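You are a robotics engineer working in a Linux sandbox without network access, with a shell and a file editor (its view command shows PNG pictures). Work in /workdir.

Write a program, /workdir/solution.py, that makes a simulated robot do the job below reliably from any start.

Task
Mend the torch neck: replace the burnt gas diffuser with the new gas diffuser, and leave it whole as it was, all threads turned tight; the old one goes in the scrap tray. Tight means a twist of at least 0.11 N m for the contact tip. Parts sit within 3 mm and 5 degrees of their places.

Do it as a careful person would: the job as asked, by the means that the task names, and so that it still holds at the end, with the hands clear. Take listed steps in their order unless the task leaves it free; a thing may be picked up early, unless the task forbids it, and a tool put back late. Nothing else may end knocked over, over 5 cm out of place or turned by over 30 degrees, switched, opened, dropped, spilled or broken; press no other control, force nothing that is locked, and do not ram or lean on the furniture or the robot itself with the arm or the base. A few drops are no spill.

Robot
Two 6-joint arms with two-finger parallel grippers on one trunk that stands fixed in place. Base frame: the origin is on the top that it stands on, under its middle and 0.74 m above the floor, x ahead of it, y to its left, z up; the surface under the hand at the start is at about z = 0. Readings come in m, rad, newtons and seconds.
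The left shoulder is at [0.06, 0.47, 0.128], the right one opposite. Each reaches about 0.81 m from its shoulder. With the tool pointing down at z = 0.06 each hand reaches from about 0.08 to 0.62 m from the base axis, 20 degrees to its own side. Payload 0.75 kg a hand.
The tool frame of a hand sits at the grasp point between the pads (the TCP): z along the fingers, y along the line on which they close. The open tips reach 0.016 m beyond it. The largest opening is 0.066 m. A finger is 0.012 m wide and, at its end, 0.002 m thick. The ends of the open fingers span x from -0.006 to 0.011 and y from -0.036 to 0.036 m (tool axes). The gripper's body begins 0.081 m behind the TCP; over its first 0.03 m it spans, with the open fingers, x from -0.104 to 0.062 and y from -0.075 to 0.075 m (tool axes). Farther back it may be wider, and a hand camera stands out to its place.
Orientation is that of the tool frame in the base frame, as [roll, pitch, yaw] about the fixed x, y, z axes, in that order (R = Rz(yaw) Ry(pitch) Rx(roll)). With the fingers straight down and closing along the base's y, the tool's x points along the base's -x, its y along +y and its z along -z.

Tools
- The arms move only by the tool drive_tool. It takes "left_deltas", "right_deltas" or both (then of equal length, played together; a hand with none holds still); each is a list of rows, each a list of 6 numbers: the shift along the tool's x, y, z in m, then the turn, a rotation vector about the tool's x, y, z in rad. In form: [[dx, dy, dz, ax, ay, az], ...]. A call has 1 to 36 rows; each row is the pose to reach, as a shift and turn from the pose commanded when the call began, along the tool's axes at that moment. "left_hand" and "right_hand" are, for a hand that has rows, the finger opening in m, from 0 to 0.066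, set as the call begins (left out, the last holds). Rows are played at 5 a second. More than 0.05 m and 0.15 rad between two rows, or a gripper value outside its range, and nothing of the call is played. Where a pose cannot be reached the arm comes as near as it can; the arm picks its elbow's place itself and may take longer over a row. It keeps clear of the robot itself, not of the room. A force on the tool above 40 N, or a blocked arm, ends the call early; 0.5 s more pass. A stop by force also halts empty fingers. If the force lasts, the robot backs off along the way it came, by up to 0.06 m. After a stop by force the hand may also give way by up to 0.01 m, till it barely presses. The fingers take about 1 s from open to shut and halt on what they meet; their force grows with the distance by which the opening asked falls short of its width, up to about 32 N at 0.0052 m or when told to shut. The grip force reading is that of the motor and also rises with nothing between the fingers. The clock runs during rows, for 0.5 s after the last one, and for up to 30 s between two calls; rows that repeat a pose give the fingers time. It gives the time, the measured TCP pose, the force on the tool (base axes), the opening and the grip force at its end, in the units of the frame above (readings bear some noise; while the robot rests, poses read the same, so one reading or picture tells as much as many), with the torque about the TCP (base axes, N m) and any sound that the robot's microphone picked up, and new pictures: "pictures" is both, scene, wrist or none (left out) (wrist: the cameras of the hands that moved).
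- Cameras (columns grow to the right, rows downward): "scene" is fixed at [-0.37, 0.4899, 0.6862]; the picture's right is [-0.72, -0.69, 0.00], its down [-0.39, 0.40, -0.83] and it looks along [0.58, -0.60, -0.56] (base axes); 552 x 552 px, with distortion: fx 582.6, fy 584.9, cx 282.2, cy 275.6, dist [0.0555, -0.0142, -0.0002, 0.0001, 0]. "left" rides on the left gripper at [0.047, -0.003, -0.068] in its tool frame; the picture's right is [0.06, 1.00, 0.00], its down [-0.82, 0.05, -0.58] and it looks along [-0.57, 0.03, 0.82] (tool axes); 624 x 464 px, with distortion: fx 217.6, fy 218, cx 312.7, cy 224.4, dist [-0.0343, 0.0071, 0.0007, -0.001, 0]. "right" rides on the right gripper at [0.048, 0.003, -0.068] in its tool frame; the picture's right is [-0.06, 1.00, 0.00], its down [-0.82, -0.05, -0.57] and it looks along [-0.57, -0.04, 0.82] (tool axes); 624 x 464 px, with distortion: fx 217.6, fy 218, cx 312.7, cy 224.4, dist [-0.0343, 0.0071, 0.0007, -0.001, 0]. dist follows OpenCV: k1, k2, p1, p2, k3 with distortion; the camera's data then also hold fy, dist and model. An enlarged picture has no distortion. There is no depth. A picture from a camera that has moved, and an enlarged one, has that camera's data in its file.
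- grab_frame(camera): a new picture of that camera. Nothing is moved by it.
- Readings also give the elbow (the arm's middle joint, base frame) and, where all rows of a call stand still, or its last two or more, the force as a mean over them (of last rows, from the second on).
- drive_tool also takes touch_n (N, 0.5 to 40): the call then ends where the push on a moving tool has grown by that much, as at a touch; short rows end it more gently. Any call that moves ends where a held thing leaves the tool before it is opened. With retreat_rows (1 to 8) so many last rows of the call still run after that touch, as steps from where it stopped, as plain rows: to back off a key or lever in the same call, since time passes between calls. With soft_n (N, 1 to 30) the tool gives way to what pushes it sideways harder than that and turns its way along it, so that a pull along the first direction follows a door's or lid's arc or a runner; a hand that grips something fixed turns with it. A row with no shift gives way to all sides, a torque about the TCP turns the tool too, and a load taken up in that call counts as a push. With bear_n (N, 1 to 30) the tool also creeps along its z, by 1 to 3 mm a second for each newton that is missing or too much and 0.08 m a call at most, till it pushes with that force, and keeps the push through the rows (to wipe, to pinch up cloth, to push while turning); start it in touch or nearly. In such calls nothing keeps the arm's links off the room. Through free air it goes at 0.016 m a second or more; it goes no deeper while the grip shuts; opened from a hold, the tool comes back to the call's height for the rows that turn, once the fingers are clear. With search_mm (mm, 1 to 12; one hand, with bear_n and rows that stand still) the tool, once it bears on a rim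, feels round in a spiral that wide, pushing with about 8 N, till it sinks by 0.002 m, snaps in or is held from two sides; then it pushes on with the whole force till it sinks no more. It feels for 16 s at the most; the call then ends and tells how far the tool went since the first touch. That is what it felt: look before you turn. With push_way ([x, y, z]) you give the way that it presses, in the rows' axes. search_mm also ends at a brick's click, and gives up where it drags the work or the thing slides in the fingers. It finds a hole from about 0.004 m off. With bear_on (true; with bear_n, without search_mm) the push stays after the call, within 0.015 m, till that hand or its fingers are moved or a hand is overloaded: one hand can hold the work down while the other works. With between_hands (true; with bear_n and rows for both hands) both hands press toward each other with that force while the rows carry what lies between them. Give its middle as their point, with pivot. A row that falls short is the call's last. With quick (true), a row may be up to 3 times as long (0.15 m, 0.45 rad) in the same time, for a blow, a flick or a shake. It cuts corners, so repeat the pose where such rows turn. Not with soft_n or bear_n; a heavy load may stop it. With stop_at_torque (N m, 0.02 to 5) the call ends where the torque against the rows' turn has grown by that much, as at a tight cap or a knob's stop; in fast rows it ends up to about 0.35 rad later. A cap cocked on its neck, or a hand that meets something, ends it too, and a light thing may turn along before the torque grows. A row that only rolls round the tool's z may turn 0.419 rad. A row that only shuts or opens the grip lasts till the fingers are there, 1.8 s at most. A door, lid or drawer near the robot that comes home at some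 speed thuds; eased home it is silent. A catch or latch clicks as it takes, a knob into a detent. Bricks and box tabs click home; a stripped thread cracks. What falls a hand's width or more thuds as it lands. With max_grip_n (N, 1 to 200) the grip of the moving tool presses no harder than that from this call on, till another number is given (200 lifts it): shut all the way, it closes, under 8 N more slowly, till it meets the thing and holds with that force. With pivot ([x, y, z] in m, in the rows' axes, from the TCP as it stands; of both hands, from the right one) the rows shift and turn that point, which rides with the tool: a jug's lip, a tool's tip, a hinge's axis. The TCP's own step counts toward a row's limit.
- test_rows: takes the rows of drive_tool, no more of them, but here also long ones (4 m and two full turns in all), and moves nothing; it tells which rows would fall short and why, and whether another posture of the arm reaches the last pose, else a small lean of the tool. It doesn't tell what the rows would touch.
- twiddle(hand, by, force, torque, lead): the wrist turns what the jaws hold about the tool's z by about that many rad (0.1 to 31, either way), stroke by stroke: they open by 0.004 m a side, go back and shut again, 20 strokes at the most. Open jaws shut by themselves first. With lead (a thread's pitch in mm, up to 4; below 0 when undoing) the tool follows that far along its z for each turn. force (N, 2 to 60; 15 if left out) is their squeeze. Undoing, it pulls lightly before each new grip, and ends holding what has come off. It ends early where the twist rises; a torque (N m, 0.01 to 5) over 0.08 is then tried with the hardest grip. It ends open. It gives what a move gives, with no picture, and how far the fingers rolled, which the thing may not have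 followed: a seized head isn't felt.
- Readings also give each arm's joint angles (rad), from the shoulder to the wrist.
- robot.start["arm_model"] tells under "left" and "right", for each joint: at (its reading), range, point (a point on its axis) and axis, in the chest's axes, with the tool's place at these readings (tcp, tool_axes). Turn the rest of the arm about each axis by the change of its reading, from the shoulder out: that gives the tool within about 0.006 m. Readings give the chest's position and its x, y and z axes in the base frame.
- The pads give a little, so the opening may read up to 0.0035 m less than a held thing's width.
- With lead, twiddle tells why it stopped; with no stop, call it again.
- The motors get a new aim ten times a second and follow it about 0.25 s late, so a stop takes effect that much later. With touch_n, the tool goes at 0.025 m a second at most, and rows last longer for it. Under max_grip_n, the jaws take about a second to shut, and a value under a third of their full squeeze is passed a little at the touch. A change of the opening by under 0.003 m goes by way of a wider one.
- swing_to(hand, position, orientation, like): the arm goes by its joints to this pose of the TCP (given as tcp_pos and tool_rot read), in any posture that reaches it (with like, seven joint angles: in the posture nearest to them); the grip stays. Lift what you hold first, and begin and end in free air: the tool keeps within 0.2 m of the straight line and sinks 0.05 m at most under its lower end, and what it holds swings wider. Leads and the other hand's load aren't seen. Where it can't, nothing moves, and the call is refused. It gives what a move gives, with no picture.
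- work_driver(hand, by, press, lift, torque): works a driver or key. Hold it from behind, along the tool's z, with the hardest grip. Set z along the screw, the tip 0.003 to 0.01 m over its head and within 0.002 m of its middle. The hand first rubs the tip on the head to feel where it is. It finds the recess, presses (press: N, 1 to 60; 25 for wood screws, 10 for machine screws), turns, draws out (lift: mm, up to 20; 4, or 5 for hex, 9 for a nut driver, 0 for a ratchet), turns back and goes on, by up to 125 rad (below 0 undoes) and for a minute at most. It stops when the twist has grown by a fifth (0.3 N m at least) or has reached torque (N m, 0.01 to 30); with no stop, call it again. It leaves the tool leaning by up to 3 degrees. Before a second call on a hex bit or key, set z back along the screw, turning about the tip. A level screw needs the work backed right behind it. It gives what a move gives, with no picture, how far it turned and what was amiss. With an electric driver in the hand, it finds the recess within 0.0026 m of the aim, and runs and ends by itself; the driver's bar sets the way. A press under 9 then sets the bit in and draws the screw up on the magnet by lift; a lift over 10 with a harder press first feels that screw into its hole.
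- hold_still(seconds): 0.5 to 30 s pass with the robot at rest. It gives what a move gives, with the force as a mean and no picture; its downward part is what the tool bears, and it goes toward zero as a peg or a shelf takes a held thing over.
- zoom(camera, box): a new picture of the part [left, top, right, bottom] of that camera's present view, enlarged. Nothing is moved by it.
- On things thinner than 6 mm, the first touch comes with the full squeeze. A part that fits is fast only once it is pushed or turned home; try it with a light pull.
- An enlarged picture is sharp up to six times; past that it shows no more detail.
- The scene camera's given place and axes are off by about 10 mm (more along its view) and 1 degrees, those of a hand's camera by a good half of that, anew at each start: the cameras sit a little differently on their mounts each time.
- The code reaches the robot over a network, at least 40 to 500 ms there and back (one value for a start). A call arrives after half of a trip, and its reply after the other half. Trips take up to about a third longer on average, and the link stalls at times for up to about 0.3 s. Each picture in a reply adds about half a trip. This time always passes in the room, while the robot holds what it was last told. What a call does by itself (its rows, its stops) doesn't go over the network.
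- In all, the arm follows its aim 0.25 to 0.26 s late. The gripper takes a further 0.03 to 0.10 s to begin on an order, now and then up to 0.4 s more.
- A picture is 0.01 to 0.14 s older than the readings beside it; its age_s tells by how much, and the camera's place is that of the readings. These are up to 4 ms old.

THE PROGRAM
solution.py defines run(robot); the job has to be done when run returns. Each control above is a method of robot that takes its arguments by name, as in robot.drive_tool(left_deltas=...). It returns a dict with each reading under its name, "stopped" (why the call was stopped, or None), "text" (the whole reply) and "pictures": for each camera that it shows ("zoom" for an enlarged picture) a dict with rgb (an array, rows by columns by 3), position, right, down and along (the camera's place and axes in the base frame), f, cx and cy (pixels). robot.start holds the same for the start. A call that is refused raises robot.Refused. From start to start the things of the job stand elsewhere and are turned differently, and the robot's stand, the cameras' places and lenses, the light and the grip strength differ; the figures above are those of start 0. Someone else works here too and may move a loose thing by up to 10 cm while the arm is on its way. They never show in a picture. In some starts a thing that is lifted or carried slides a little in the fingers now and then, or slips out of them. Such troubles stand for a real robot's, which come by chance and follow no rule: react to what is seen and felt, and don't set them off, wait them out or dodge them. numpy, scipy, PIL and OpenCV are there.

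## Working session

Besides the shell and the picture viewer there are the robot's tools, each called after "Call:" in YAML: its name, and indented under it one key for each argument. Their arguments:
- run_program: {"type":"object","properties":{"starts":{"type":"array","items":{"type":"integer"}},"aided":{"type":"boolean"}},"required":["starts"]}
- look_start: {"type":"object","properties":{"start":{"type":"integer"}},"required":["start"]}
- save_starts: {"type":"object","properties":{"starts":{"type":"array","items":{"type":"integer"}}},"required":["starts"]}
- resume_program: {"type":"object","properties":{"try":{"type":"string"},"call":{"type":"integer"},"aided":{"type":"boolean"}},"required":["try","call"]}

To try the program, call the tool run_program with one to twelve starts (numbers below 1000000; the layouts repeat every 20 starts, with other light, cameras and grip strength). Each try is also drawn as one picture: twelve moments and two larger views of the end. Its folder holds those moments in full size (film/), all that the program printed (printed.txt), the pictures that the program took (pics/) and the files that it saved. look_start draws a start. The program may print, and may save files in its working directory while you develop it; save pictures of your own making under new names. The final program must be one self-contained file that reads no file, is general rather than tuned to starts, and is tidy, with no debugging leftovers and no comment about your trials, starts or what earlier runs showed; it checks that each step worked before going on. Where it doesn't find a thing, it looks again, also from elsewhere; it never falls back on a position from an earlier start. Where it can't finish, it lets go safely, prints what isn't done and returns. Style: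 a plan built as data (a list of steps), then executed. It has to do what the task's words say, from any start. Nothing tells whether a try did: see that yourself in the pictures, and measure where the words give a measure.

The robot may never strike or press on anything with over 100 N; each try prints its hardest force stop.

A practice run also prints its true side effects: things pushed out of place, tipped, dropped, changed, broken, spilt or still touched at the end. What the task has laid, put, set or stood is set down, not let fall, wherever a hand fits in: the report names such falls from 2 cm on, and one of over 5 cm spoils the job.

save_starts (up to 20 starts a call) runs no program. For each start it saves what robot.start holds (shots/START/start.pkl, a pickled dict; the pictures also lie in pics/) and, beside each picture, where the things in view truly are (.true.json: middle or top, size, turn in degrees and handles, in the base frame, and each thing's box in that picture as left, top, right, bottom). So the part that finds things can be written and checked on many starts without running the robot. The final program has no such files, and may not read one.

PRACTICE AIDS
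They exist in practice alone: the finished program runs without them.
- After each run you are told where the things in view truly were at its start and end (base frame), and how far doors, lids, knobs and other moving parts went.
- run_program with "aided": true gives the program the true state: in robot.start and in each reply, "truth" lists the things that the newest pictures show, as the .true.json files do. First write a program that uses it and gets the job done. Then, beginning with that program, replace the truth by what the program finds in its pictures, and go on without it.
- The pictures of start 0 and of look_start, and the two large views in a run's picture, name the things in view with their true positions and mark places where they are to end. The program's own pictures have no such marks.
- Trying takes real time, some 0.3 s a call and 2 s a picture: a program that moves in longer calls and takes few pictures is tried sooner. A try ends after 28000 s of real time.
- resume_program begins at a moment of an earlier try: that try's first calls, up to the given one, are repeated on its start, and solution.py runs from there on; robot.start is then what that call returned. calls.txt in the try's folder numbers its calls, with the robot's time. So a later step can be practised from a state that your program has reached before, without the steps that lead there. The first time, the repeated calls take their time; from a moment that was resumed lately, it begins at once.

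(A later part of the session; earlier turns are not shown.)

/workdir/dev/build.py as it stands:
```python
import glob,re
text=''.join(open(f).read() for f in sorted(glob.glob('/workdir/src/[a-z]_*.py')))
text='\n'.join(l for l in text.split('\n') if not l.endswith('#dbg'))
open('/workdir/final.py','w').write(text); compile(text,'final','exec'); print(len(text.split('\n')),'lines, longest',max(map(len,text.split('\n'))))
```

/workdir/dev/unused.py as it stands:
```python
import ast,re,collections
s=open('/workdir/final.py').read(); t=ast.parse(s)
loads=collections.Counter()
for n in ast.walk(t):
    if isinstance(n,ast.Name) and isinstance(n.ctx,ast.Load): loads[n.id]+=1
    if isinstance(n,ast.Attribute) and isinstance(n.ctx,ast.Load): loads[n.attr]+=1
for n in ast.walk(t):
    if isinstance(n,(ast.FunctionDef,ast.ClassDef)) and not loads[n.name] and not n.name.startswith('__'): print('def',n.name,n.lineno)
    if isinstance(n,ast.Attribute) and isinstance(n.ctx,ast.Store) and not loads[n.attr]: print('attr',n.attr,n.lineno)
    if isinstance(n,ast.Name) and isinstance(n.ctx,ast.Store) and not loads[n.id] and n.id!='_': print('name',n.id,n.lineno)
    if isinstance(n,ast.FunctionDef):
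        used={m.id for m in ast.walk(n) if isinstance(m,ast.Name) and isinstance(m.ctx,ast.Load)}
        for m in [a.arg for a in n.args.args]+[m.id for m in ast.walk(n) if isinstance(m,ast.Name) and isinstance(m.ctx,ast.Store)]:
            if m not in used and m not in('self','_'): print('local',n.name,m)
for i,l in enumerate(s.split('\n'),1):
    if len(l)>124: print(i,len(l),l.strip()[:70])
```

```bash
cd /workdir && python dev/build.py && python dev/unused.py; ls; wc -l src/*.py final.py; cat solution.py
```

```text
1818 lines, longest 124
dev
final.py
final_v064.py
good1.py
pics
runs
shots
solution.py
src
src_bak1
src_bak2
start0
    65 src/a_math.py
   243 src/b_arm.py
    49 src/c_solid.py
   244 src/d_fit.py
    97 src/e_parts.py
    78 src/f_colour.py
   230 src/g_world.py
   219 src/h_eyes.py
   437 src/i_skills.py
   177 src/j_plan.py
  1817 final.py
  3656 total
import sys; sys.path.insert(0,'/workdir/dev')
from core import dev_run
def run(robot): dev_run(robot)
```

```bash
cd /workdir && cat src/j_plan.py
```

```text
# ---------------------------------------------------------------- the job

class Job(Skills):
    """The steps of the job. Each goes on from the state that things are in, so it can be tried again."""
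    EASY = 0.33     # a grasp with a lower mark is used only where there is no other

    def free_arms(self):
        return [arm for arm in self.arms if arm.held is None]

    def view_torch(self, part):
        """Brings a hand to where its camera shows the part's seat, and gives that arm."""
        seat = self.world.seat(part)
        (_, tool), arm = max(((self.best_grasp(arm, part, pose=seat), arm) for arm in self.free_arms() or self.arms),
                             key=lambda option: option[0][0])
        self.rest(self.other(arm))
        if arm.held is None:
            arm.fingers(0.05)
        self.travel(arm, above(tool, part.rise))
        return arm

    def find(self, part):
        """Makes sure that it is known where a part is."""
        if self.holder(part):
            self.check_hold(self.holder(part))
        elif part.pose is None:
            if not (part.near_torch and self.eyes.seek_on_torch(self.view_torch(part), part)):
                self.search(part)

    def take(self, part, target=None):
        """Gives the arm that holds the part; it is picked up by the arm that gets it to the target best."""
        self.find(part)
        if not self.holder(part):
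            mark, arm = max(((self.best_grasp(arm, part, target)[0], arm) for arm in self.free_arms()),
                            key=lambda option: option[0])
            if target is not None and mark < 0.12:
                return self.take(part)
            self.pick(arm, part, target)
        return self.holder(part)

    def fetch(self, part, target):
        """Gives an arm that holds the part so that it gets to the target, if need be by way of the table."""
        arm = self.take(part, target)
        if self.best_pose(arm, target)[0] <= 0:
            self.set_down(arm, self.free_place(part, self.free_arms() + [arm]))
            arm = self.take(part, target)
        return arm

    def is_home(self, part):
        return part.mounted and part.pose[2, 3] < part.seat + 0.0018

    def is_scrapped(self, part):
        return part.pose is not None and self.world.in_tray(part.pose[:3, 3])

    # ---- steps

    def stand_aside(self, part):
        self.find(part)
        if part.mounted or self.holder(part):
            arm = self.take(part)
            self.set_down(arm, self.free_place(part, [arm]))

    def share_work(self, tip, new):
        """One arm is to work the tip and keep it, while the other changes the diffuser."""
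        if self.tip_arm is None:
            self.rest(*self.arms)
            self.tip_arm = max(self.arms[::-1], key=lambda arm: round(self.stroke_range(arm, tip.pose)[0], 2))
        self.bring_near(new, self.EASY if self.world.setbacks < 3 else 0.05)

    def bring_near(self, part, least):
        """Lets the tip's arm hand a part over by way of the table if the other arm cannot get at it."""
        self.find(part)
        helper, seat = self.other(self.tip_arm), self.world.seat(part)
        if self.tip_arm.held is part or (part.pose is not None and self.best_grasp(helper, part, seat)[0] < least):
            if self.tip_arm.held not in (None, part):
                self.start_thread(self.tip_arm)
            if self.tip_arm.held is None:
                self.pick(self.tip_arm, part)
            self.set_down(self.tip_arm, self.free_place(part, self.arms))

    def take_tip_out(self, tip):
        self.find(tip)
        if tip.mounted:
            self.unscrew()

    def take_off(self, part):
        """Takes a part off the torch, straight to the scrap tray if the free arm reaches that."""
        self.find(part)
        if part.mounted or self.holder(part):
            tray = self.tray_floor() if 'tray' in self.world.places else None
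            arm = self.take(part, tray)
            if tray is not None and self.best_pose(arm, tray)[0] > 0.1:
                self.put_in_tray(arm)
            else:
                self.set_down(arm, self.free_place(part, self.arms))

    def change_in(self, part, tip):
        self.bring_near(part, 0.05)
        self.take_tip_out(tip)
        self.mount(part)

    def mount(self, part):
        self.find(part)
        if not self.is_home(part):
            self.put_on(self.fetch(part, self.world.seat(part)), part.seat)
        if not self.is_home(part):
            raise Trouble(f'the {part.name} is not home')

    def screw_in(self, tip):
        """A tip that has dropped or swung is first stood in its hole, so that it can be gripped from above."""
        self.find(tip)
        if not tip.mounted and not (self.tip_arm.held is tip and is_upright(self.tip_arm.in_hand)):
            self.put_on(self.fetch(tip, self.world.seat(tip)), THREAD_START)
        if tip.mounted and not self.threaded:
            self.unscrew()
        if not tip.mounted:
            self.start_thread(self.tip_arm)
        self.tighten()
        if not self.is_home(tip):
            self.unscrew()
            raise Trouble('the tip binds before it is home')

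    def scrap(self, part):
        self.find(part)
        if not self.is_scrapped(part):
            if 'tray' not in self.world.places:
                self.search_tray()
            self.put_in_tray(self.fetch(part, self.tray_floor()))

    def clear_hands(self):
        self.rest(*self.arms)

    def attempt(self, action, tries):
        """Tries something until it works, so many times at the most; tells whether it has."""
        for self.world.setbacks in range(tries):
            try:
                if self.world.setbacks:
                    self.back_off()
                action()
                return True
            except (Trouble, self.robot.Refused, ArithmeticError, ValueError) as trouble:
                print('  trouble:', trouble)
        return False

    def let_go(self):
        """Sets down what the hands hold and takes them out of the way, as far as that can be done."""
        if self.world.torch is not None:
            self.attempt(self.back_off, 1)
            for arm in self.arms:
                self.attempt(lambda: arm.held and self.set_down(arm, self.free_place(arm.held, [arm])), 3)
                self.attempt(lambda: self.rest(arm), 3)


PLAN = [
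    ('look the table over', Job.survey),
    ('take the shroud off and stand it aside', Job.stand_aside, 'shroud'),
    ('get the new diffuser within reach', Job.share_work, 'tip', 'new diffuser'),
    ('unscrew the contact tip', Job.take_tip_out, 'tip'),
    ('take the burnt diffuser off', Job.take_off, 'burnt diffuser'),
    ('put the new diffuser on', Job.change_in, 'new diffuser', 'tip'),
    ('screw the contact tip in tight', Job.screw_in, 'tip'),
    ('put the shroud on', Job.mount, 'shroud'),
    ('see the burnt diffuser into the scrap tray', Job.scrap, 'burnt diffuser'),
    ('take the hands clear', Job.clear_hands),
]


def run(robot):
    job = Job(robot)
    for index, (words, step, *names) in enumerate(PLAN):
        print(words)
        if not job.attempt(lambda: step(job, *map(job.world.parts.get, names)), 6):
            job.let_go()
            print('Not done:', '; '.join(entry[0] for entry in PLAN[index:]))
            return
    print('Done: the torch neck is whole with its new diffuser, and the burnt one is in the scrap tray.')
```

```bash
cd /workdir && cat src/i_skills.py
```

```text
# ---------------------------------------------------------------- skills

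PITCH = 0.00125     # of the tip's thread
THREAD_START = 0.1707    # height of the tip's foot when it stands on the thread
SNUG, TIGHT, AMPLE = 0.08, 0.12, 0.18    # N m: the tip is seated; is surely tight; needs no more
LOOK_OUTS = [(0.26, 0.14), (0.1, 0.14), (0.26, 0.03), (0.14, 0.27), (0.36, 0.25)]    # mirrored for the right hand
UPRIGHT_HOLD = DOWN @ shift(-0.028 * Z) @ spin(Z, np.pi / 6)    # the tip on the wrist's roll axis, gripped narrowest


class Skills:
    """What the arms can do with the parts."""

    def __init__(self, robot):
        self.robot = robot
        self.arms = [Arm(robot, side) for side in ('left', 'right')]
        self.world = World(self.arms)
        self.eyes = Eyes(robot, self.world)
        self.tip_arm, self.threaded = None, True

    # ---- moving about

    def travel(self, arm, pose, without=None):
        arm.follow(list(self.world.route(arm, arm.joints_for(pose), without)))
        self.check_hold(arm)
        if arm.stopped:
            raise Trouble(f'the {arm.side} arm was stopped on its way: {arm.stopped}')

    def rest(self, *arms):
        for arm in arms:
            if norm((arm.pose - arm.rest_pose)[:3, 3]) > 0.04:
                self.travel(arm, arm.rest_pose)

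    def back_off(self):
        """Takes each hand straight up from whatever it is close to."""
        for arm in self.arms if self.world.torch is not None else ():
            if not arm.held and arm.width < 0.02:
                arm.fingers(0.035)
            for _ in range(4):
                if self.world.room(arm, arm.q, arm.width) < 0.008:
                    arm.line(above(arm.pose, 0.025), step=0.005)

    def other(self, arm):
        return self.arms[arm is self.arms[0]]

    def holder(self, part):
        return next((arm for arm in self.arms if arm.held is part), None)

    def check_hold(self, arm):
        part = arm.held
        if part and arm.width < 0.005:
            arm.held = None
            arm.fingers(part.opening)
            arm.line(above(arm.pose, 0.025))
            raise Trouble(f'the {part.name} has slipped out of the fingers')

    # ---- finding things

    def survey(self):
        views = []
        for x in (0.26, 0.08):
            for arm in self.arms:
                place = [x + 0.15 * self.world.whim(), (0.14 + 0.2 * self.world.whim()) * arm.sign, 0.335]
                arm.line(shift(place) @ DOWN, step=0.03)
            for arm in self.arms:
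                if arm.mount_support < 0.8:
                    self.eyes.calibrate(arm)
                views.append(self.eyes.look(arm))
        if any(arm.mount is arm.given_mount for arm in self.arms):
            raise Trouble('a camera does not show its fingers clearly')
        self.eyes.map_table(views)
        new = self.world.parts['new diffuser']
        for arm, view in zip(self.arms, views[2:]):
            arm.correct(view.pose @ inverse(arm.pose @ arm.mount))
            if new.pose is None:
                self.eyes.spot(arm, new, view)
        self.rest(*self.arms)

    def look_outs(self):
        """Takes the hands to one look-out after another, and gives the arm each time."""
        for x, y in np.roll(LOOK_OUTS, self.world.setbacks // 2, axis=0):
            for arm in sorted(self.arms, key=lambda arm: arm.held is not None):
                self.rest(self.other(arm))
                self.travel(arm, shift([x, y * arm.sign, 0.32]) @ DOWN)
                fit = self.eyes.fit_torch(arm, Eyes.ASTRAY)
                if fit.support > 0.65:
                    arm.correct(self.world.torch @ inverse(fit.pose))
                yield arm

    def search(self, part):
        if not any(self.eyes.spot(arm, part) for arm in self.look_outs()):
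            raise Trouble(f'the {part.name} is not to be found')

    def search_tray(self):
        if not any(self.eyes.sight_tray(arm, True) for arm in self.look_outs()):
            raise Trouble('the scrap tray is not to be found')

    # ---- choosing grasps and places

    def best_grasp(self, arm, part, target=None, pose=None):
        """The mark and the tool's pose for picking a part up, if it then has to go to a target."""
        holds, pose = np.array([hold(part, tilt) for tilt in TILTS]), part.pose if pose is None else pose
        tools, marks = stances(self.world, arm, part, pose, holds)
        if target is None and lies(pose):
            marks[np.abs(TILTS) > 1] *= 0.1     # held so, it could not be stood up
        if target is not None:
            marks = np.minimum(marks, stances(self.world, arm, part, target, holds)[1].max(1, keepdims=True)) + 0.1 * marks
        liking = np.interp(np.degrees(TILTS), [-90, -60, -15, 0, 25, 45, 60, 90], [0.1, 0.3, 0.6, 0.8, 1, 1, 0.8, 0.2])
        marks = marks * liking[:, None]
        best = np.unravel_index(marks.argmax(), marks.shape)
        return marks[best], tools[best]

    def free_place(self, part, arms):
        """A bare place on the table, out of the way, that suits these arms."""
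        places = np.array([(x, y, 0) for x in np.arange(0.06, 0.42, 0.03) for y in np.arange(-0.3, 0.31, 0.03)])
        room = union(self.world.things(part))(places + 0.02 * Z)
        margin = 0.03 - 0.003 * self.world.setbacks
        keep = (room > margin + 0.015) & self.eyes.bare(self.eyes.overview, places, margin)
        best, holds = (0, None), np.array([hold(part, tilt) for tilt in np.radians([25, 35, 45])])
        for place, gap in zip(places[keep], room[keep]):
            mark = np.interp(gap, [0, 0.1], [0.3, 1]) * np.interp(abs(place[1]), [0, 0.18, 0.3], [0.8, 1, 0.9])
            for arm in arms:
                if mark > best[0]:
                    mark *= max(self.best_pose(arm, shift(place))[0] if arm.held is part
                                else stances(self.world, arm, part, shift(place), holds)[1].max(), 0)
            best = max(best, (mark, shift(place)), key=lambda entry: entry[0])
        if best[1] is None:
            raise Trouble(f'no room to stand the {part.name}')
        return best[1]

    def best_pose(self, arm, place):
        """The mark and the pose for bringing the held part to a place, turned about its own axis as suits
        the arm. A part that had fallen over may be laid on its side."""
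        part = arm.held
        poses = [place] + (part.lying(place[:3, 3]) if part.fallen and place[2, 3] < 0.01 else [])
        marks = np.array([stances(self.world, arm, part, pose, arm.in_hand[None])[1][0] for pose in poses])
        marks[1:] *= 0.3
        way, heading = np.unravel_index(marks.argmax(), marks.shape)
        return marks.max(), poses[way] @ spin(Z, HEADINGS[heading])

    def pose_at(self, arm, place):
        mark, pose = self.best_pose(arm, place)
        if mark <= 0:
            raise Trouble(f'the {arm.side} arm cannot get the {arm.held.name} there')
        return pose

    # ---- picking up and setting down

    def close_on(self, arm, part, in_hand):
        arm.fingers(0.0)
        if abs(arm.width - 2 * part.radius + 0.001) > 0.0035:
            arm.fingers(part.opening)
            arm.line(above(arm.pose, part.rise))
            raise Trouble(f'the fingers did not close on the {part.name}')
        arm.held, arm.in_hand = part, in_hand
        part.handled, part.fallen, part.pose = True, lies(part.pose), None

    def pick(self, arm, part, target=None):
        """Takes a part from the table or off the torch."""
        self.rest(self.other(arm))
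        mark, tool = self.best_grasp(arm, part, target)
        if mark <= 0:
            part.pose = part.pose if part.mounted else None
            raise Trouble(f'the {arm.side} arm cannot get at the {part.name}')
        grasp = inverse(part.pose) @ tool
        arm.fingers(part.opening)
        self.travel(arm, above(tool, part.rise))
        for height, doubt in ((0.012, Eyes.FAR), (0.0, Eyes.NEAR)):
            if part.mounted:
                self.eyes.fix(arm, doubt)
            elif not self.eyes.sight(arm, part, [part.pose], doubt):
                part.pose = None
                self.eyes.spot(arm, part)
                arm.line(above(tool, part.rise + 0.01))
                raise Trouble(f'the {part.name} is not where it was')
            tool = part.pose @ grasp
            arm.settle(above(tool, (arm.pose - tool)[2, 3]), PAD, across=0.002, height=0.005, angle=0.03)
            arm.line(above(tool, height))
        arm.settle(tool, PAD, across=0.0012, angle=0.02)
        mounted = part.mounted
        self.close_on(arm, part, inverse(arm.pose) @ part.pose)
        part.mounted, part.near_torch = False, mounted
        self.lift(arm, tool, part.mouth + 0.02 if mounted else (tool @ arm.in_hand)[2, 3] + part.rise)

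    def lift(self, arm, tool, height):
        """Goes straight up from a pose until the held part's foot is at that height, however it slides."""
        for _ in range(4):
            arm.line(above(tool, height - (tool @ arm.in_hand)[2, 3]), step=0.005)
            self.check_hold(arm)
            self.eyes.check_grip(arm)
            if (arm.pose @ arm.in_hand)[2, 3] > height - 0.011:
                return

    def carry(self, arm, pose, height):
        """Brings the held part to that height over a pose, and checks that the pose still suits the arm."""
        self.rest(self.other(arm))
        self.travel(arm, above(pose @ inverse(arm.in_hand), height))
        self.eyes.check_grip(arm)
        if arm.chain.ease(arm.joints_for(pose @ inverse(arm.in_hand))) < -0.03:
            raise Trouble(f'the {arm.held.name} has swung in the fingers')

    def release(self, arm, pose):
        part = arm.held
        arm.fingers(part.opening)
        arm.held, part.pose = None, pose

    def set_down(self, arm, place):
        """Sets the held part down on the table or in the tray."""
        part, pose = arm.held, self.pose_at(arm, place)
        self.carry(arm, pose, 0.045)
        if place[2, 3] == 0 and not self.eyes.still_bare(arm, place):
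            self.world.strays.append(drum(place, 0.03, 0.03))
            raise Trouble(f'something stands where the {part.name} was to go')
        tool = pose @ inverse(arm.in_hand)
        arm.line(above(tool, 0.018))
        if arm.lower(above(tool, -0.02), arm.in_hand[:3, 3]) < 0.001:
            arm.line(above(tool, 0.04))
            raise Trouble(f'there is nothing under the {part.name}')
        self.check_hold(arm)
        arm.correct(shift(Z * (pose - arm.pose @ arm.in_hand)[2, 3]))
        pose = shift((arm.pose @ arm.in_hand - pose)[:3, 3]) @ pose
        arm.relax()
        self.release(arm, pose)
        part.near_torch = False
        arm.line(above(arm.pose, 0.015))
        stays = any(self.eyes.sight(arm, part, [pose], doubt) for doubt in (Eyes.NEAR, Eyes.FAR))
        arm.line(above(arm.pose, part.rise - 0.015))
        if not stays:
            part.pose = None
            raise Trouble(f'the {part.name} has not stayed as it was put')

    def tray_floor(self):
        return above(self.world.places['tray'], 0.004)

    def put_in_tray(self, arm):
        for height in (0.13, 0.06):
            self.carry(arm, self.pose_at(arm, self.tray_floor()), height)
            if not (self.eyes.sight_tray(arm, False) or self.eyes.sight_tray(arm, True)):
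                del self.world.places['tray']
                raise Trouble('the scrap tray is not where it was')
        self.set_down(arm, self.tray_floor())

    # ---- putting parts on the torch

    def foot_height(self, arm):
        """Measures how high the held part's foot is, and corrects the arm's pose by the torch below it."""
        self.check_hold(arm)
        self.eyes.check_grip(arm)
        self.eyes.fix(arm, Eyes.NEAR, np.clip((arm.pose @ arm.in_hand)[2, 3] - 0.013, 0.115, 0.16))
        print('   foot', (inverse(self.world.torch) @ arm.pose @ arm.in_hand)[:3, 3] * 1e3, arm.force) #dbg
        return (arm.pose @ arm.in_hand)[2, 3]

    def insert(self, arm, home, depth):
        """Lowers the held part toward its pose at home on the torch until its foot is at that height."""
        part = arm.held
        at = lambda height: above(home, height - part.seat) @ inverse(arm.in_hand)
        astray = lambda: norm((arm.pose @ arm.in_hand - home)[:2, 3])
        part.near_torch = True
        self.carry(arm, home, part.mouth - part.seat + 0.025)
        self.eyes.fix(arm, Eyes.FAR)
        arm.settle(at(part.mouth + 0.02), arm.in_hand[:3, 3], across=0.0012, height=0.006)
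        for _ in range(3):
            arm.line(at(ENTRY + 0.008), step=0.005)
            self.foot_height(arm)
            for leeway in np.linspace(0.0015, 0.005, 6):
                if astray() > 0.008:
                    break
                arm.lower(at(depth - 0.004), arm.in_hand[:3, 3])
                if self.foot_height(arm) < depth + leeway and astray() < 0.004:
                    return
                arm.slide(at(depth), arm.in_hand[:3, 3])
        arm.line(at(part.mouth + 0.025))
        raise Trouble(f'the {part.name} does not go on')

    def leave_on_torch(self, arm, height):
        part, across = arm.held, (arm.pose @ arm.in_hand)[:3, 0]
        self.release(arm, above(on_table(*self.world.torch[:2, 3], np.arctan2(across[1], across[0])), height))
        part.mounted = True
        arm.line(above(arm.pose, part.rise))

    def put_on(self, arm, depth):
        """Puts the held part on the torch. The shroud is pressed into its catch, which a light pull undoes."""
        part, catch = arm.held, arm.held.name == 'shroud'
        arm.sounds = ''
        self.insert(arm, self.pose_at(arm, self.world.seat(part)), depth)
        for force in (14, 18):
            if catch and 'snap' not in arm.sounds:
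                arm.press(arm.in_hand[:3, 3], force)
        arm.relax(0.5 if catch else 1)
        self.leave_on_torch(arm, depth)
        self.eyes.fix(arm, Eyes.NEAR)
        self.eyes.measure(arm, part)
        if arm.sounds.rfind('pop') > arm.sounds.rfind('snap'):
            part.pose = above(part.pose, 0.003)

    # ---- the thread

    def stroke_range(self, arm, pose):
        """A mark for the best wrist stroke round the tip, the tool's pose where it begins, and its angle."""
        tip = self.world.parts['tip']
        tools = pose @ spin(Z, np.arange(6) * np.pi / 3) @ inverse(UPRIGHT_HOLD)
        options = []
        for tool, stroke in ((tool, k * np.pi / 3) for tool in tools for k in (1, 2, 3, 4)):
            sweep = arm.joints_for(above(tool, 0.03)) + np.outer(np.linspace(0, stroke, 16), np.eye(6)[5])
            ease = min(arm.chain.ease(sweep).min(), 10 * self.world.room(arm, sweep, tip.opening, tip).min())
            options.append((min(ease, 0.15) * stroke + 0.2 * ease, tool, stroke))
        return max(options, key=lambda option: option[0])

    def roll(self, arm, angle, rise=0.0, pace=0.3, **options):
        """Turns the hand about the tip's axis; a positive angle screws in."""
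        axis = arm.in_hand if arm.held else UPRIGHT_HOLD
        shares = np.linspace(0, 1, min(int(abs(angle) / pace) + 2, 36))[1:]
        arm.drive([axis @ shift(Z * rise * share) @ spin(Z, -angle * share) @ inverse(axis) for share in shares], **options)

    def turn_in(self, arm, angle, torque):
        """Screws in at an even pace; tells whether the twist has reached that torque."""
        self.roll(arm, angle, -PITCH * angle / (2 * np.pi), 0.025, stop_at_torque=torque)
        print('   turn', angle, torque, arm.stopped, arm.width) #dbg
        return 'torque' in (arm.stopped or '')

    def comes_out(self, arm):
        """Pulls lightly on the tip in the fingers and lifts it clear if it follows; tells whether it has."""
        before = arm.pose
        arm.line(above(before, 0.007), free=False)
        print('   pulled', (arm.pose - before)[:3, 3] * 1e3, arm.width, arm.force, arm.stopped) #dbg
        if (arm.pose - before)[2, 3] < 0.001:
            return False
        arm.line(above(before, 0.012), free=False)
        if self.foot_height(arm) < THREAD_START + 0.004:
            return False
        arm.line(above(before, 0.035), step=0.005)
        self.check_hold(arm)
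        return True

    def reach_round_tip(self, arm, undo):
        """Brings the open fingers round the tip's flats. Gives the tool's pose there and the stroke."""
        tip = self.world.parts['tip']
        self.rest(self.other(arm))
        arm.fingers(tip.opening)
        _, tool, stroke = self.stroke_range(arm, tip.pose)
        self.travel(arm, above(tool @ spin(Z, stroke / 2), 0.04))
        self.eyes.fix(arm, Eyes.FAR)
        self.eyes.measure(arm, tip)
        _, tool, stroke = self.stroke_range(arm, tip.pose)
        tool = tool @ spin(Z, stroke * undo)
        for height in (0.035, 0.012):
            arm.line(above(tool, height))
            self.eyes.fix(arm, Eyes.NEAR)
        return tool, stroke

    def grip_flats(self, arm, tool):
        tip = self.world.parts['tip']
        arm.line(tool)
        arm.settle(tool, across=0.0008, height=0.0025)
        arm.fingers(0.0)
        if not 0.0105 < arm.width < 0.017:
            arm.fingers(tip.opening)
            arm.line(above(tool, tip.rise))
            raise Trouble('the fingers did not close on the tip')

    def unscrew(self):
        """Turns the tip out, stroke by stroke, until it follows a light pull."""
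        arm, tip = self.tip_arm, self.world.parts['tip']
        tool, stroke = self.reach_round_tip(arm, undo=True)
        rise, self.threaded = PITCH * stroke / (2 * np.pi), False
        for _ in range(int(8 * PITCH / rise)):
            self.grip_flats(arm, tool)
            self.roll(arm, -stroke, rise + 0.001)
            tool, pose = above(tool, rise), above(tip.pose, rise)
            if pose[2, 3] > THREAD_START + 0.3 * PITCH:
                arm.held, arm.in_hand, tip.pose, tip.mounted = tip, UPRIGHT_HOLD, None, False
                if self.comes_out(arm):
                    return
            arm.relax()
            arm.fingers(tip.opening)
            arm.held, tip.pose, tip.mounted = None, pose, True
            self.roll(arm, stroke)
        arm.line(above(tool, tip.rise))
        raise Trouble('the tip does not come out')

    def start_thread(self, arm):
        """Sets the held tip in its hole and gives it the first stroke."""
        self.rest(self.other(arm))
        self.insert(arm, self.stroke_range(arm, self.world.seat(arm.held))[1] @ UPRIGHT_HOLD, THREAD_START)
        if is_upright(arm.in_hand):
            self.turn_in(arm, np.pi / 2, SNUG)
            if self.comes_out(arm):
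                raise Trouble('the thread has not caught')
            self.threaded = True
        arm.relax()
        self.leave_on_torch(arm, THREAD_START)
        if not self.threaded:
            raise Trouble('the tip has swung in the fingers')

    def pull_tight(self, arm, friction):
        """Turns on in small steps until the twist is ample or the fingers ride over the tip's corners.
        Gives the greatest twist."""
        twists = [0.0]
        while len(twists) < 14 and twists[-1] < AMPLE:
            self.roll(arm, 0.05)
            twists.append(arm.twist() - friction)
        print('   twists', round(max(twists), 2), len(twists), arm.squeeze); print('   all', np.round(twists, 3), 'friction', round(friction, 3)) #dbg
        return max(twists)

    def tighten(self):
        """Turns the tip in by whole strokes until it is snug, and then pulls it tight with a new grip."""
        arm, tip = self.tip_arm, self.world.parts['tip']
        tool, stroke = self.reach_round_tip(arm, undo=False)
        friction, twists, snug = 0.0, [], False
        for angle in (0.06, -0.06):
            self.roll(arm, angle)
            friction += np.sign(angle) * arm.twist() / 2
        for _ in range(int(12 * np.pi / stroke) + 4):
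            self.grip_flats(arm, tool)
            before = arm.q[5]
            if snug:
                twists.append(self.pull_tight(arm, friction))
                snug = twists[-1] > SNUG
                before += 0.3 * snug * (twists[-1] < AMPLE)     # what the fingers have slipped
            else:
                snug = self.turn_in(arm, stroke, SNUG)
            turned, stopped = arm.q[5] - before, arm.stopped
            arm.relax()
            arm.fingers(tip.opening)
            tip.pose = tip.pose @ shift(-Z * PITCH * turned / (2 * np.pi)) @ spin(Z, -turned)
            if snug or stopped:
                self.eyes.fix(arm, Eyes.NEAR)
                self.eyes.measure(arm, tip)
            print('   turned', turned, 'tip at', tip.pose[2, 3]) #dbg
            if max(twists, default=0) >= AMPLE or sum(twist > TIGHT for twist in twists) > 1:
                break
            _, tool, stroke = self.stroke_range(arm, tip.pose)
            self.roll(arm, arm.joints_for(tool)[5] - arm.q[5])
        arm.line(above(arm.pose, 0.04))
        if max(twists, default=0) < TIGHT:
            raise Trouble('the tip does not come tight')
```

```bash
cd /workdir && cat src/g_world.py; cat dev/core.py
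```

```text
# ---------------------------------------------------------------- what stands where, and room to move

ENTRY = 0.174       # height of a part's foot where the tight fit on the torch begins


class Part:
    """A part of the torch neck. Lengths are in m, heights on the part count from its foot."""

    def __init__(self, name, shape, colour, radius, length, grip, seat, mouth, mounted=True):
        self.name, self.shape, self.colour, self.radius, self.length = name, shape, colour, radius, length
        self.grip = grip        # height at which it is gripped
        self.seat = seat        # height of its foot when it is on the torch
        self.mouth = mouth      # height of its foot when it is just free of the torch
        self.mounted = self.near_torch = self.handled = mounted
        self.fallen = False     # whether it was picked up lying on its side
        self.pose = None        # None while it is in a hand or lost

    @property
    def has_flats(self):
        return self.name == 'tip'

    @property
    def opening(self):
        return 2 * self.radius + 0.018

    @property
    def rise(self):
        """How far a hand goes straight up to be clear, with the part or of it."""
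        return max(self.mouth - self.seat + 0.02, 0.045)

    def lying(self, place):
        """Poses in which it lies on its side with its middle over a place."""
        on_side = spin(Y, np.pi / 2) @ spin(Z, np.pi / 6) @ shift(-Z * self.length / 2)
        return list(shift(place + Z * self.radius) @ spin(Z, np.arange(8) * np.pi / 4) @ on_side)


def lies(pose):
    """Whether a part is on its side, or is held crosswise."""
    return abs(pose[2, 2]) < 0.5


def is_upright(in_hand):
    """Whether a part is held along the fingers."""
    return in_hand[2, 2] < -0.993


def hand_balls(width):
    """Balls (middle in the tool frame, radius) that cover the hand and the room it needs."""
    balls = []
    for back, count in ((0.002, 2), (0.01, 2), (0.022, 2), (0.038, 2), (0.056, 3), (0.076, 3)):
        thick, half = min(0.001 + 0.25 * back, 0.013), 0.005 + 0.28 * back
        for x in 0.004 - 0.06 * back + np.linspace(-1, 1, count) * (half - 0.8 * thick):
            balls += [(x, side * (width / 2 + thick), FINGER_END - back, thick + 0.002 + 0.06 * back) for side in (1, -1)]
    balls += [(x, y, -0.092, 0.028) for x in (-0.008, 0.008) for y in np.linspace(-0.063, 0.063, 5)]
    balls += [(0, 0, z, 0.045) for z in (-0.13, -0.17, -0.21)]
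    balls += [(0.055, 0, -0.082, 0.022), (-0.05, 0, -0.13, 0.03)]
    balls += [(-0.088, y, -0.124, 0.038) for y in (0.01, -0.01)]
    return np.array(balls)


def arm_balls(arm, q, width, load=True):
    """Middles and radii of the balls that cover an arm in postures q."""
    upper, fore, tool = arm.links(q)
    hand = hand_balls(width)
    if load and arm.held:
        part = arm.held
        spine = apply(arm.in_hand, np.outer(np.linspace(0.2, 0.8, 4) * part.length, Z))
        hand = np.vstack([hand, np.c_[spine, np.full(4, part.radius + 0.003)]])
    limb = np.c_[np.outer(np.linspace(0, 0.26, 6), Z), np.full(6, 0.055)]
    crook = np.array([[0, 0, arm.chain.upper[2], 0.03]])
    middles = [balls[:, :3] @ np.swapaxes(pose[..., :3, :3], -1, -2) + pose[..., None, :3, 3]
               for pose, balls in ((tool, hand), (fore, limb), (upper, crook))]
    return np.concatenate(middles, -2), np.r_[hand[:, 3], limb[:, 3], crook[:, 3]]


def bench_solid(points):
    """The table, and the walls that may stand right beside the arms' bases and behind the work."""
    return np.min([points[..., 2], 0.575 - np.abs(points[..., 1]), 0.56 - points[..., 0]], axis=0)


def leaflet_solid(points):
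    x, y, z = np.moveaxis(points, -1, 0)
    front, back = 0.485 * z - 0.874 * (y + 0.096), 0.17 * z + 0.985 * (y - 0.096)
    return np.max([np.abs(x) - 0.21, front, back, z - 0.265], axis=0) - 0.006


def tray_solid(points):
    outer = box(shift(Z * 0.015), [0.067, 0.052, 0.015])(points)
    return np.maximum(outer, -box(shift(Z * 0.1), [0.052, 0.037, 0.097])(points))


class World:
    TRUNK = union([drum(np.eye(4), 0.052, 0.045), rod([0, 0, 0.05], [-0.01, 0, 0.07], 0.04),
                   rod([0, 0, 0.05], [-0.16, 0, 0.6], 0.03)])
    TORCH = union([box(shift([0, 0.055, 0.004]), [0.04, 0.06, 0.009]), rod([0, 0, 0.1], [0, 0.08, 0.02], 0.014),
                   box(shift([0, 0.05, 0.047]) @ spin(X, np.pi / 4), [0.025, 0.024, 0.024]),
                   rod([0, 0, 0.1], [0, 0, 0.12], 0.0135), rod([0, 0, 0.13], [0, 0, 0.165], 0.0105)])
    FURNITURE = {'tray': (TRAY, tray_solid), 'leaflet': (LEAFLET, leaflet_solid),
                 'block': (BLOCK, box(shift(Z * 0.01), [0.048, 0.028, 0.01]))}

    def __init__(self, arms):
        self.arms, self.torch, self.places, self.strays = arms, None, {}, []
        self.random, self.setbacks = np.random.default_rng(0), 0
        self.parts = {part.name: part for part in (
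            Part('shroud', shroud_shape(), 'brown', 0.0134, 0.078, 0.038, 0.132, 0.208),
            Part('tip', tip_shape(), 'brown', 0.007, 0.042, 0.018, 0.166, 0.174),
            Part('burnt diffuser', diffuser_shape(SOOT, RED), 'soot', 0.01, 0.024, 0.014, 0.15, 0.174),
            Part('new diffuser', diffuser_shape(GREY, GREY), 'white', 0.01, 0.024, 0.014, 0.15, 0.174, mounted=False))}

    def whim(self, *shape):
        """Random shares that grow with each setback, so that a new try differs from the last."""
        return self.random.uniform(0, min(0.2 * self.setbacks, 0.6), shape)

    def seat(self, part):
        return self.torch @ shift(Z * part.seat)

    def in_tray(self, point):
        return 'tray' in self.places and (np.abs(apply(inverse(self.places['tray']), point)[:2]) < [0.06, 0.045]).all()

    def ground(self, point):
        """The point of the table or of the tray's floor that lies under a point."""
        return np.r_[point[:2], 0.004 * self.in_tray(point)]

    def torch_shape(self, without=None):
        shape = stand_shape() + neck_shape()
        for part in self.parts.values():
            if part.mounted and part is not without:
                own = part.shape.at(inverse(self.torch) @ part.pose)
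                if part.name == 'shroud':
                    return shape + own
                shape += own if part.name == 'tip' else own.blank()     # a diffuser has play, so it is no landmark
        return shape + stud_shape()

    def things(self, without=None):
        """The solids on the table. After setbacks a hand may come closer to the tray and the block."""
        solids = [World.TRUNK, placed(self.torch, World.TORCH), *self.strays]
        solids += [placed(pose, self.FURNITURE[name][1], 0.003 * max(self.setbacks - 1, 0) * (name != 'leaflet'))
                   for name, pose in self.places.items()]
        return solids + [drum(part.pose, part.radius, part.length) for part in self.parts.values()
                         if part.pose is not None and part is not without]

    def look_alikes(self, part):
        """Solids on which there may be something that looks like this part."""
        solids = self.things(part)[2:] + [rod(apply(self.torch, 0.12 * Z), apply(self.torch, 0.19 * Z), 0.018)]
        return solids + [placed(pose, leaflet_solid, -0.02) for name, pose in self.places.items() if name == 'leaflet']

    def obstacles(self, arm, without=None, later=False):
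        """Everything that this arm has to keep clear of, now or later, when the other arm rests."""
        solids = self.things(without) + [bench_solid]
        for other in self.arms:
            if other is not arm:
                upper, fore, tool = other.links(other.joints_for(other.rest_pose) if later else other.q)
                wrist, palm = apply(tool, -0.2 * Z), apply(tool, -0.1 * Z)
                solids += [rod(upper[:3, 3] * [1, 1, 0], upper[:3, 3], 0.115), rod(fore[:3, 3], wrist, 0.05),
                           rod(palm, apply(tool, -0.13 * Z), 0.115), rod(palm, apply(tool, 0.02 * Z), 0.05)]
        return union(solids + [rod(arm.chain.shoulder * [1, 1, -1], arm.chain.shoulder * [1, 1, 0], 0.115)])

    def room(self, arm, q, width, without=None):
        """The least gap between the arm in postures q and anything else."""
        middles, radii = arm_balls(arm, q, width)
        return (self.obstacles(arm, without)(middles) - radii).min(-1)

    def detours(self, arm, goal):
        """Random ways to the goal by one or two postures in between, most of them drawn in and lifted."""
        for _ in range(300):
            share = np.sort(self.random.uniform(-0.2, 1.2, (self.random.integers(1, 3), 1)), 0).clip(0, 1)
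            vias = arm.chain.tool(arm.q + share * (goal - arm.q))
            inward = unit((arm.chain.shoulder - vias[:, :3, 3]) * [1, 1, 0])
            vias[:, :3, 3] += self.random.uniform(0.2, 1) * (inward * self.random.uniform(-0.1, 0.25, share.shape)
                                                             + Z * self.random.uniform(0, 0.3, share.shape)
                                                             + self.random.normal(0, 0.04, (len(share), 3)))
            yield arm.chain.solve(vias)

    def route(self, arm, goal, without=None):
        """Postures that lead from the present one to the goal, well clear of everything."""
        ends, weights = np.array([arm.q, goal]), np.array([0.45, 0.45, 0.35, 0.12, 0.2, 0.08])
        end_room = self.room(arm, ends, arm.width, without)

        def postures(vias):
            corners = np.vstack([arm.q, np.clip(vias, arm.chain.LOW + 0.1, arm.chain.HIGH - 0.1), goal])
            return np.vstack([np.linspace(a, b, int(norm((b - a) * weights) / 0.015) + 2)[1:]
                              for a, b in zip(corners, corners[1:])])

        def cramp(path):
            wanted = np.minimum((end_room + 0.2 * norm((path[:, None] - ends) * weights, axis=-1)).min(1), 0.025)
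            return norm(np.maximum(wanted - self.room(arm, path, arm.width, without), 0), 6)

        best = (np.inf, None)
        for path in sorted(map(postures, [np.zeros((0, 6)), *self.detours(arm, goal)]), key=len):
            best = min(best, (cramp(path), path), key=lambda entry: entry[0])
            if best[0] < 0.002:
                return path
        vias = best[1][(len(best[1]) * np.array([0.1, 0.3, 0.5, 0.7, 0.9])).astype(int)]
        least = cramp(postures(vias))
        for _ in range(800):
            other = vias + self.random.normal(0, 0.015, 6) / weights * (self.random.random((5, 1)) < 0.3)
            least, vias = min((least, vias), (cramp(postures(other)), other), key=lambda entry: entry[0])
            if least < 0.002:
                break
        print('   ROUTE cramp', best[0], least) #dbg
        if least > 0.012:
            raise Trouble(f'no clear way for the {arm.side} arm')
        return postures(vias)


TILTS = np.radians([-90, -60, -45, -30, -15, 0, 15, 25, 35, 45, 52, 60, 75, 90])
HEADINGS = np.radians(np.arange(0, 360, 15))
PAD = np.array([0.004, 0, 0.011])   # the point between the finger ends through which a part's axis runs


def hold(part, tilt):
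    """The pose of a part in the tool frame when it is gripped with the tool tilted from its axis."""
    return shift(PAD) @ spin(Y, np.pi + tilt) @ shift(-Z * part.grip)


def stances(world, arm, part, pose, in_hand):
    """For each way of holding a part (rows) and each turn of it about its axis (columns): the tool's
    pose when the part is at `pose`, and a mark for it that is below zero where it will not do."""
    tools = pose @ spin(Z, HEADINGS) @ inverse(in_hand)[:, None]
    q = arm.joints_for(shift(np.outer(np.linspace(0, part.rise, 3), Z))[:, None, None] @ tools)
    ease = arm.chain.ease(q).min(0)
    marks = np.minimum(ease / 0.25, 1)
    usable = ease > 0
    middles, radii = arm_balls(arm, q[:, usable], part.opening, load=False)
    gaps = world.obstacles(arm, part, later=True)(middles) - radii
    room = (gaps / np.interp(radii, [0.004, 0.025], [0.004, 0.025])).min((0, 2))
    marks[usable] = np.minimum(marks[usable], room) * (1 - 0.06 * np.abs(q[0][usable][:, [3, 5]]).sum(1))
    return tools, marks * (1 - world.whim(*marks.shape))
import glob, sys, pickle, time
from lib import load, Log, SH, orient, azim, rpy, truth
from mont import mont
for _f in sorted(glob.glob('/workdir/src/[a-z]_*.py')): exec(compile(open(_f).read(),_f,'exec'))
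np.set_printoptions(precision=3, suppress=True, linewidth=200)
def picture(view,k=1): return cv2.resize((255*(view.rgb[:,:,::-1]/255.)**0.6).astype('uint8'),None,fx=k,fy=k,interpolation=cv2.INTER_CUBIC)
def draw(view,shape,pose,k=1,im=None,others=(),text=''):
    im=picture(view,k) if im is None else im; o=Outline(view,shape,pose,others)
    if len(o.points):
        m,ok=o.match(2)
        for (u,v),g in zip((o.pixels+.5)*k-.5,ok&(abs(m)<1)): cv2.circle(im,(int(u*16),int(v*16)),20,(0,255,255) if g else (255,0,255),-1,cv2.LINE_AA,4)
    cv2.putText(im,text,(4,18),0,0.6,(255,255,0),2); return im
def pics(run):
    L=load(glob.glob(f'/workdir/runs/{run:03d}_*')[0]); return L
import os
class D: robot=None; n=0; moves=False; truth={}
def note(tag,arm,fit):
    D.n+=1; x=fit.x*fit.spread*np.r_[1e3,1e3,1e3,57.3,57.3,57.3]; call=D.robot.n-1 if D.robot else 0
    print(f'  [{call}] {tag} {arm.side[0] if arm else ""} sup {fit.support:.2f}/{fit.count} x',' '.join(f'{v:.1f}' for v in x))
    if D.robot:
        os.makedirs('ov',exist_ok=True); v=fit.views[-1]
        cv2.imwrite(f'ov/{call:03d}_{D.n}.jpg',draw(v,fit.shapes[-1],fit.pose,others=fit.others,text=f'{call} {tag} {fit.support:.2f}'))
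        with open('log/fits.pkl','ab') as f: pickle.dump(dict(call=call,tag=tag,side=arm and arm.side,pose=fit.pose,guess=fit.guess,views=[w.pose for w in fit.views],tool=arm and arm.pose,read=arm and arm.read,width=arm and arm.width,held=arm and arm.held and arm.held.name,in_hand=arm and arm.in_hand,support=fit.support,state=D.job and {k:(p.mounted,p.pose) for k,p in D.job.world.parts.items()},torch=D.job.world.torch),f)
def note_move(arm,before,q,last):
    if D.moves: print(f'     [{D.robot.n-1}] {arm.side[0]} to',arm.links(q)[2][:3,3]*1e3,'miss',np.round((arm.chain.tool(arm.q)-arm.chain.tool(q))[:3,3]*1e3,1),'dq',np.round((q-before)*1e3).astype(int),'err',np.round((arm.q-q)*1e3).astype(int),arm.stopped or '')
def dump(job,name):
    S=dict(call=D.robot.n-1,arms=[{k:(v.name if k=='held' and v else v) for k,v in vars(a).items() if k not in('robot',)} for a in job.arms],
      parts={k:{a:b for a,b in vars(p).items() if a in('pose','mounted','near_torch','handled')} for k,p in job.world.parts.items()},torch=job.world.torch,places=job.world.places,
      overview=[(dict(vars(v),screen=[])) for v in job.eyes.overview],tip_arm=job.tip_arm and job.tip_arm.side,extra={k:v for k,v in vars(job).items() if isinstance(v,(bool,int,float))})
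    S['arms']=[dict(a,chain=vars(a['chain'])) for a in S['arms']]
    pickle.dump(S,open(name,'wb'))
def undump(job,name):
    S=pickle.load(open(name,'rb'))
    for a,s in zip(job.arms,S['arms']):
        vars(a.chain).update(s.pop('chain')); vars(a).update(s); a.held=a.held and job.world.parts[a.held]
        if S['tip_arm']==a.side: job.tip_arm=a
    for k,p in S['parts'].items(): vars(job.world.parts[k]).update(p)
    job.world.torch,job.world.places=S['torch'],S['places']; vars(job).update(S['extra'])
    for d in S['overview']: v=View.__new__(View); vars(v).update(d); job.eyes.overview.append(v)
    D.robot.n=S['call']+1
def start(robot,state=None):
    if state:
        run=os.path.dirname(state); first=pickle.load(open(run+'/log/all.pkl','rb'))[3]
        for p in first['pictures'].values(): p['rgb']=cv2.imdecode(p['rgb'],1)[:,:,::-1].copy()
        class R:
            start=first; Refused=robot.Refused
            def __getattr__(s,n): return getattr(robot,n)
        D.robot=Log(R())
    else: D.robot=Log(robot)
    D.job=Job(D.robot)
    if state: undump(D.job,state)
    return D.job

def dev_run(robot,state=None,first=0,last=99):
    real=sys.stdout; f=open('dbg.txt','w')
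    class Tee:
        line=''
        def write(s,t):
            f.write(t); f.flush(); s.line+=t
            if s.line.endswith('\n'):
                if any(k in s.line for k in ('trouble','STOP','DONE','thud','crack','twists','pop','snap','DROP')): real.write(f'[{D.robot.n-1}]'+s.line[:150].rstrip()+'\n')
                s.line=''
        def flush(s): pass
    global print
    import builtins; tee=Tee(); print=lambda *a,**k: builtins.print(*a,file=tee,**k)
    job=start(robot,state); t0=time.process_time()
    for index,(words,step,*names) in enumerate(PLAN):
        if not first<=index<=last: continue
        dump(job,f'p{index}.pkl'); print(f'== {index} {words} (call {D.robot.n-1}, cpu {time.process_time()-t0:.0f})')
        if not job.attempt(lambda: step(job,*map(job.world.parts.get,names)),6):
            job.let_go(); print('NOT DONE',words); return
    print('DONE',D.robot.n,f'cpu {time.process_time()-t0:.0f}')
```

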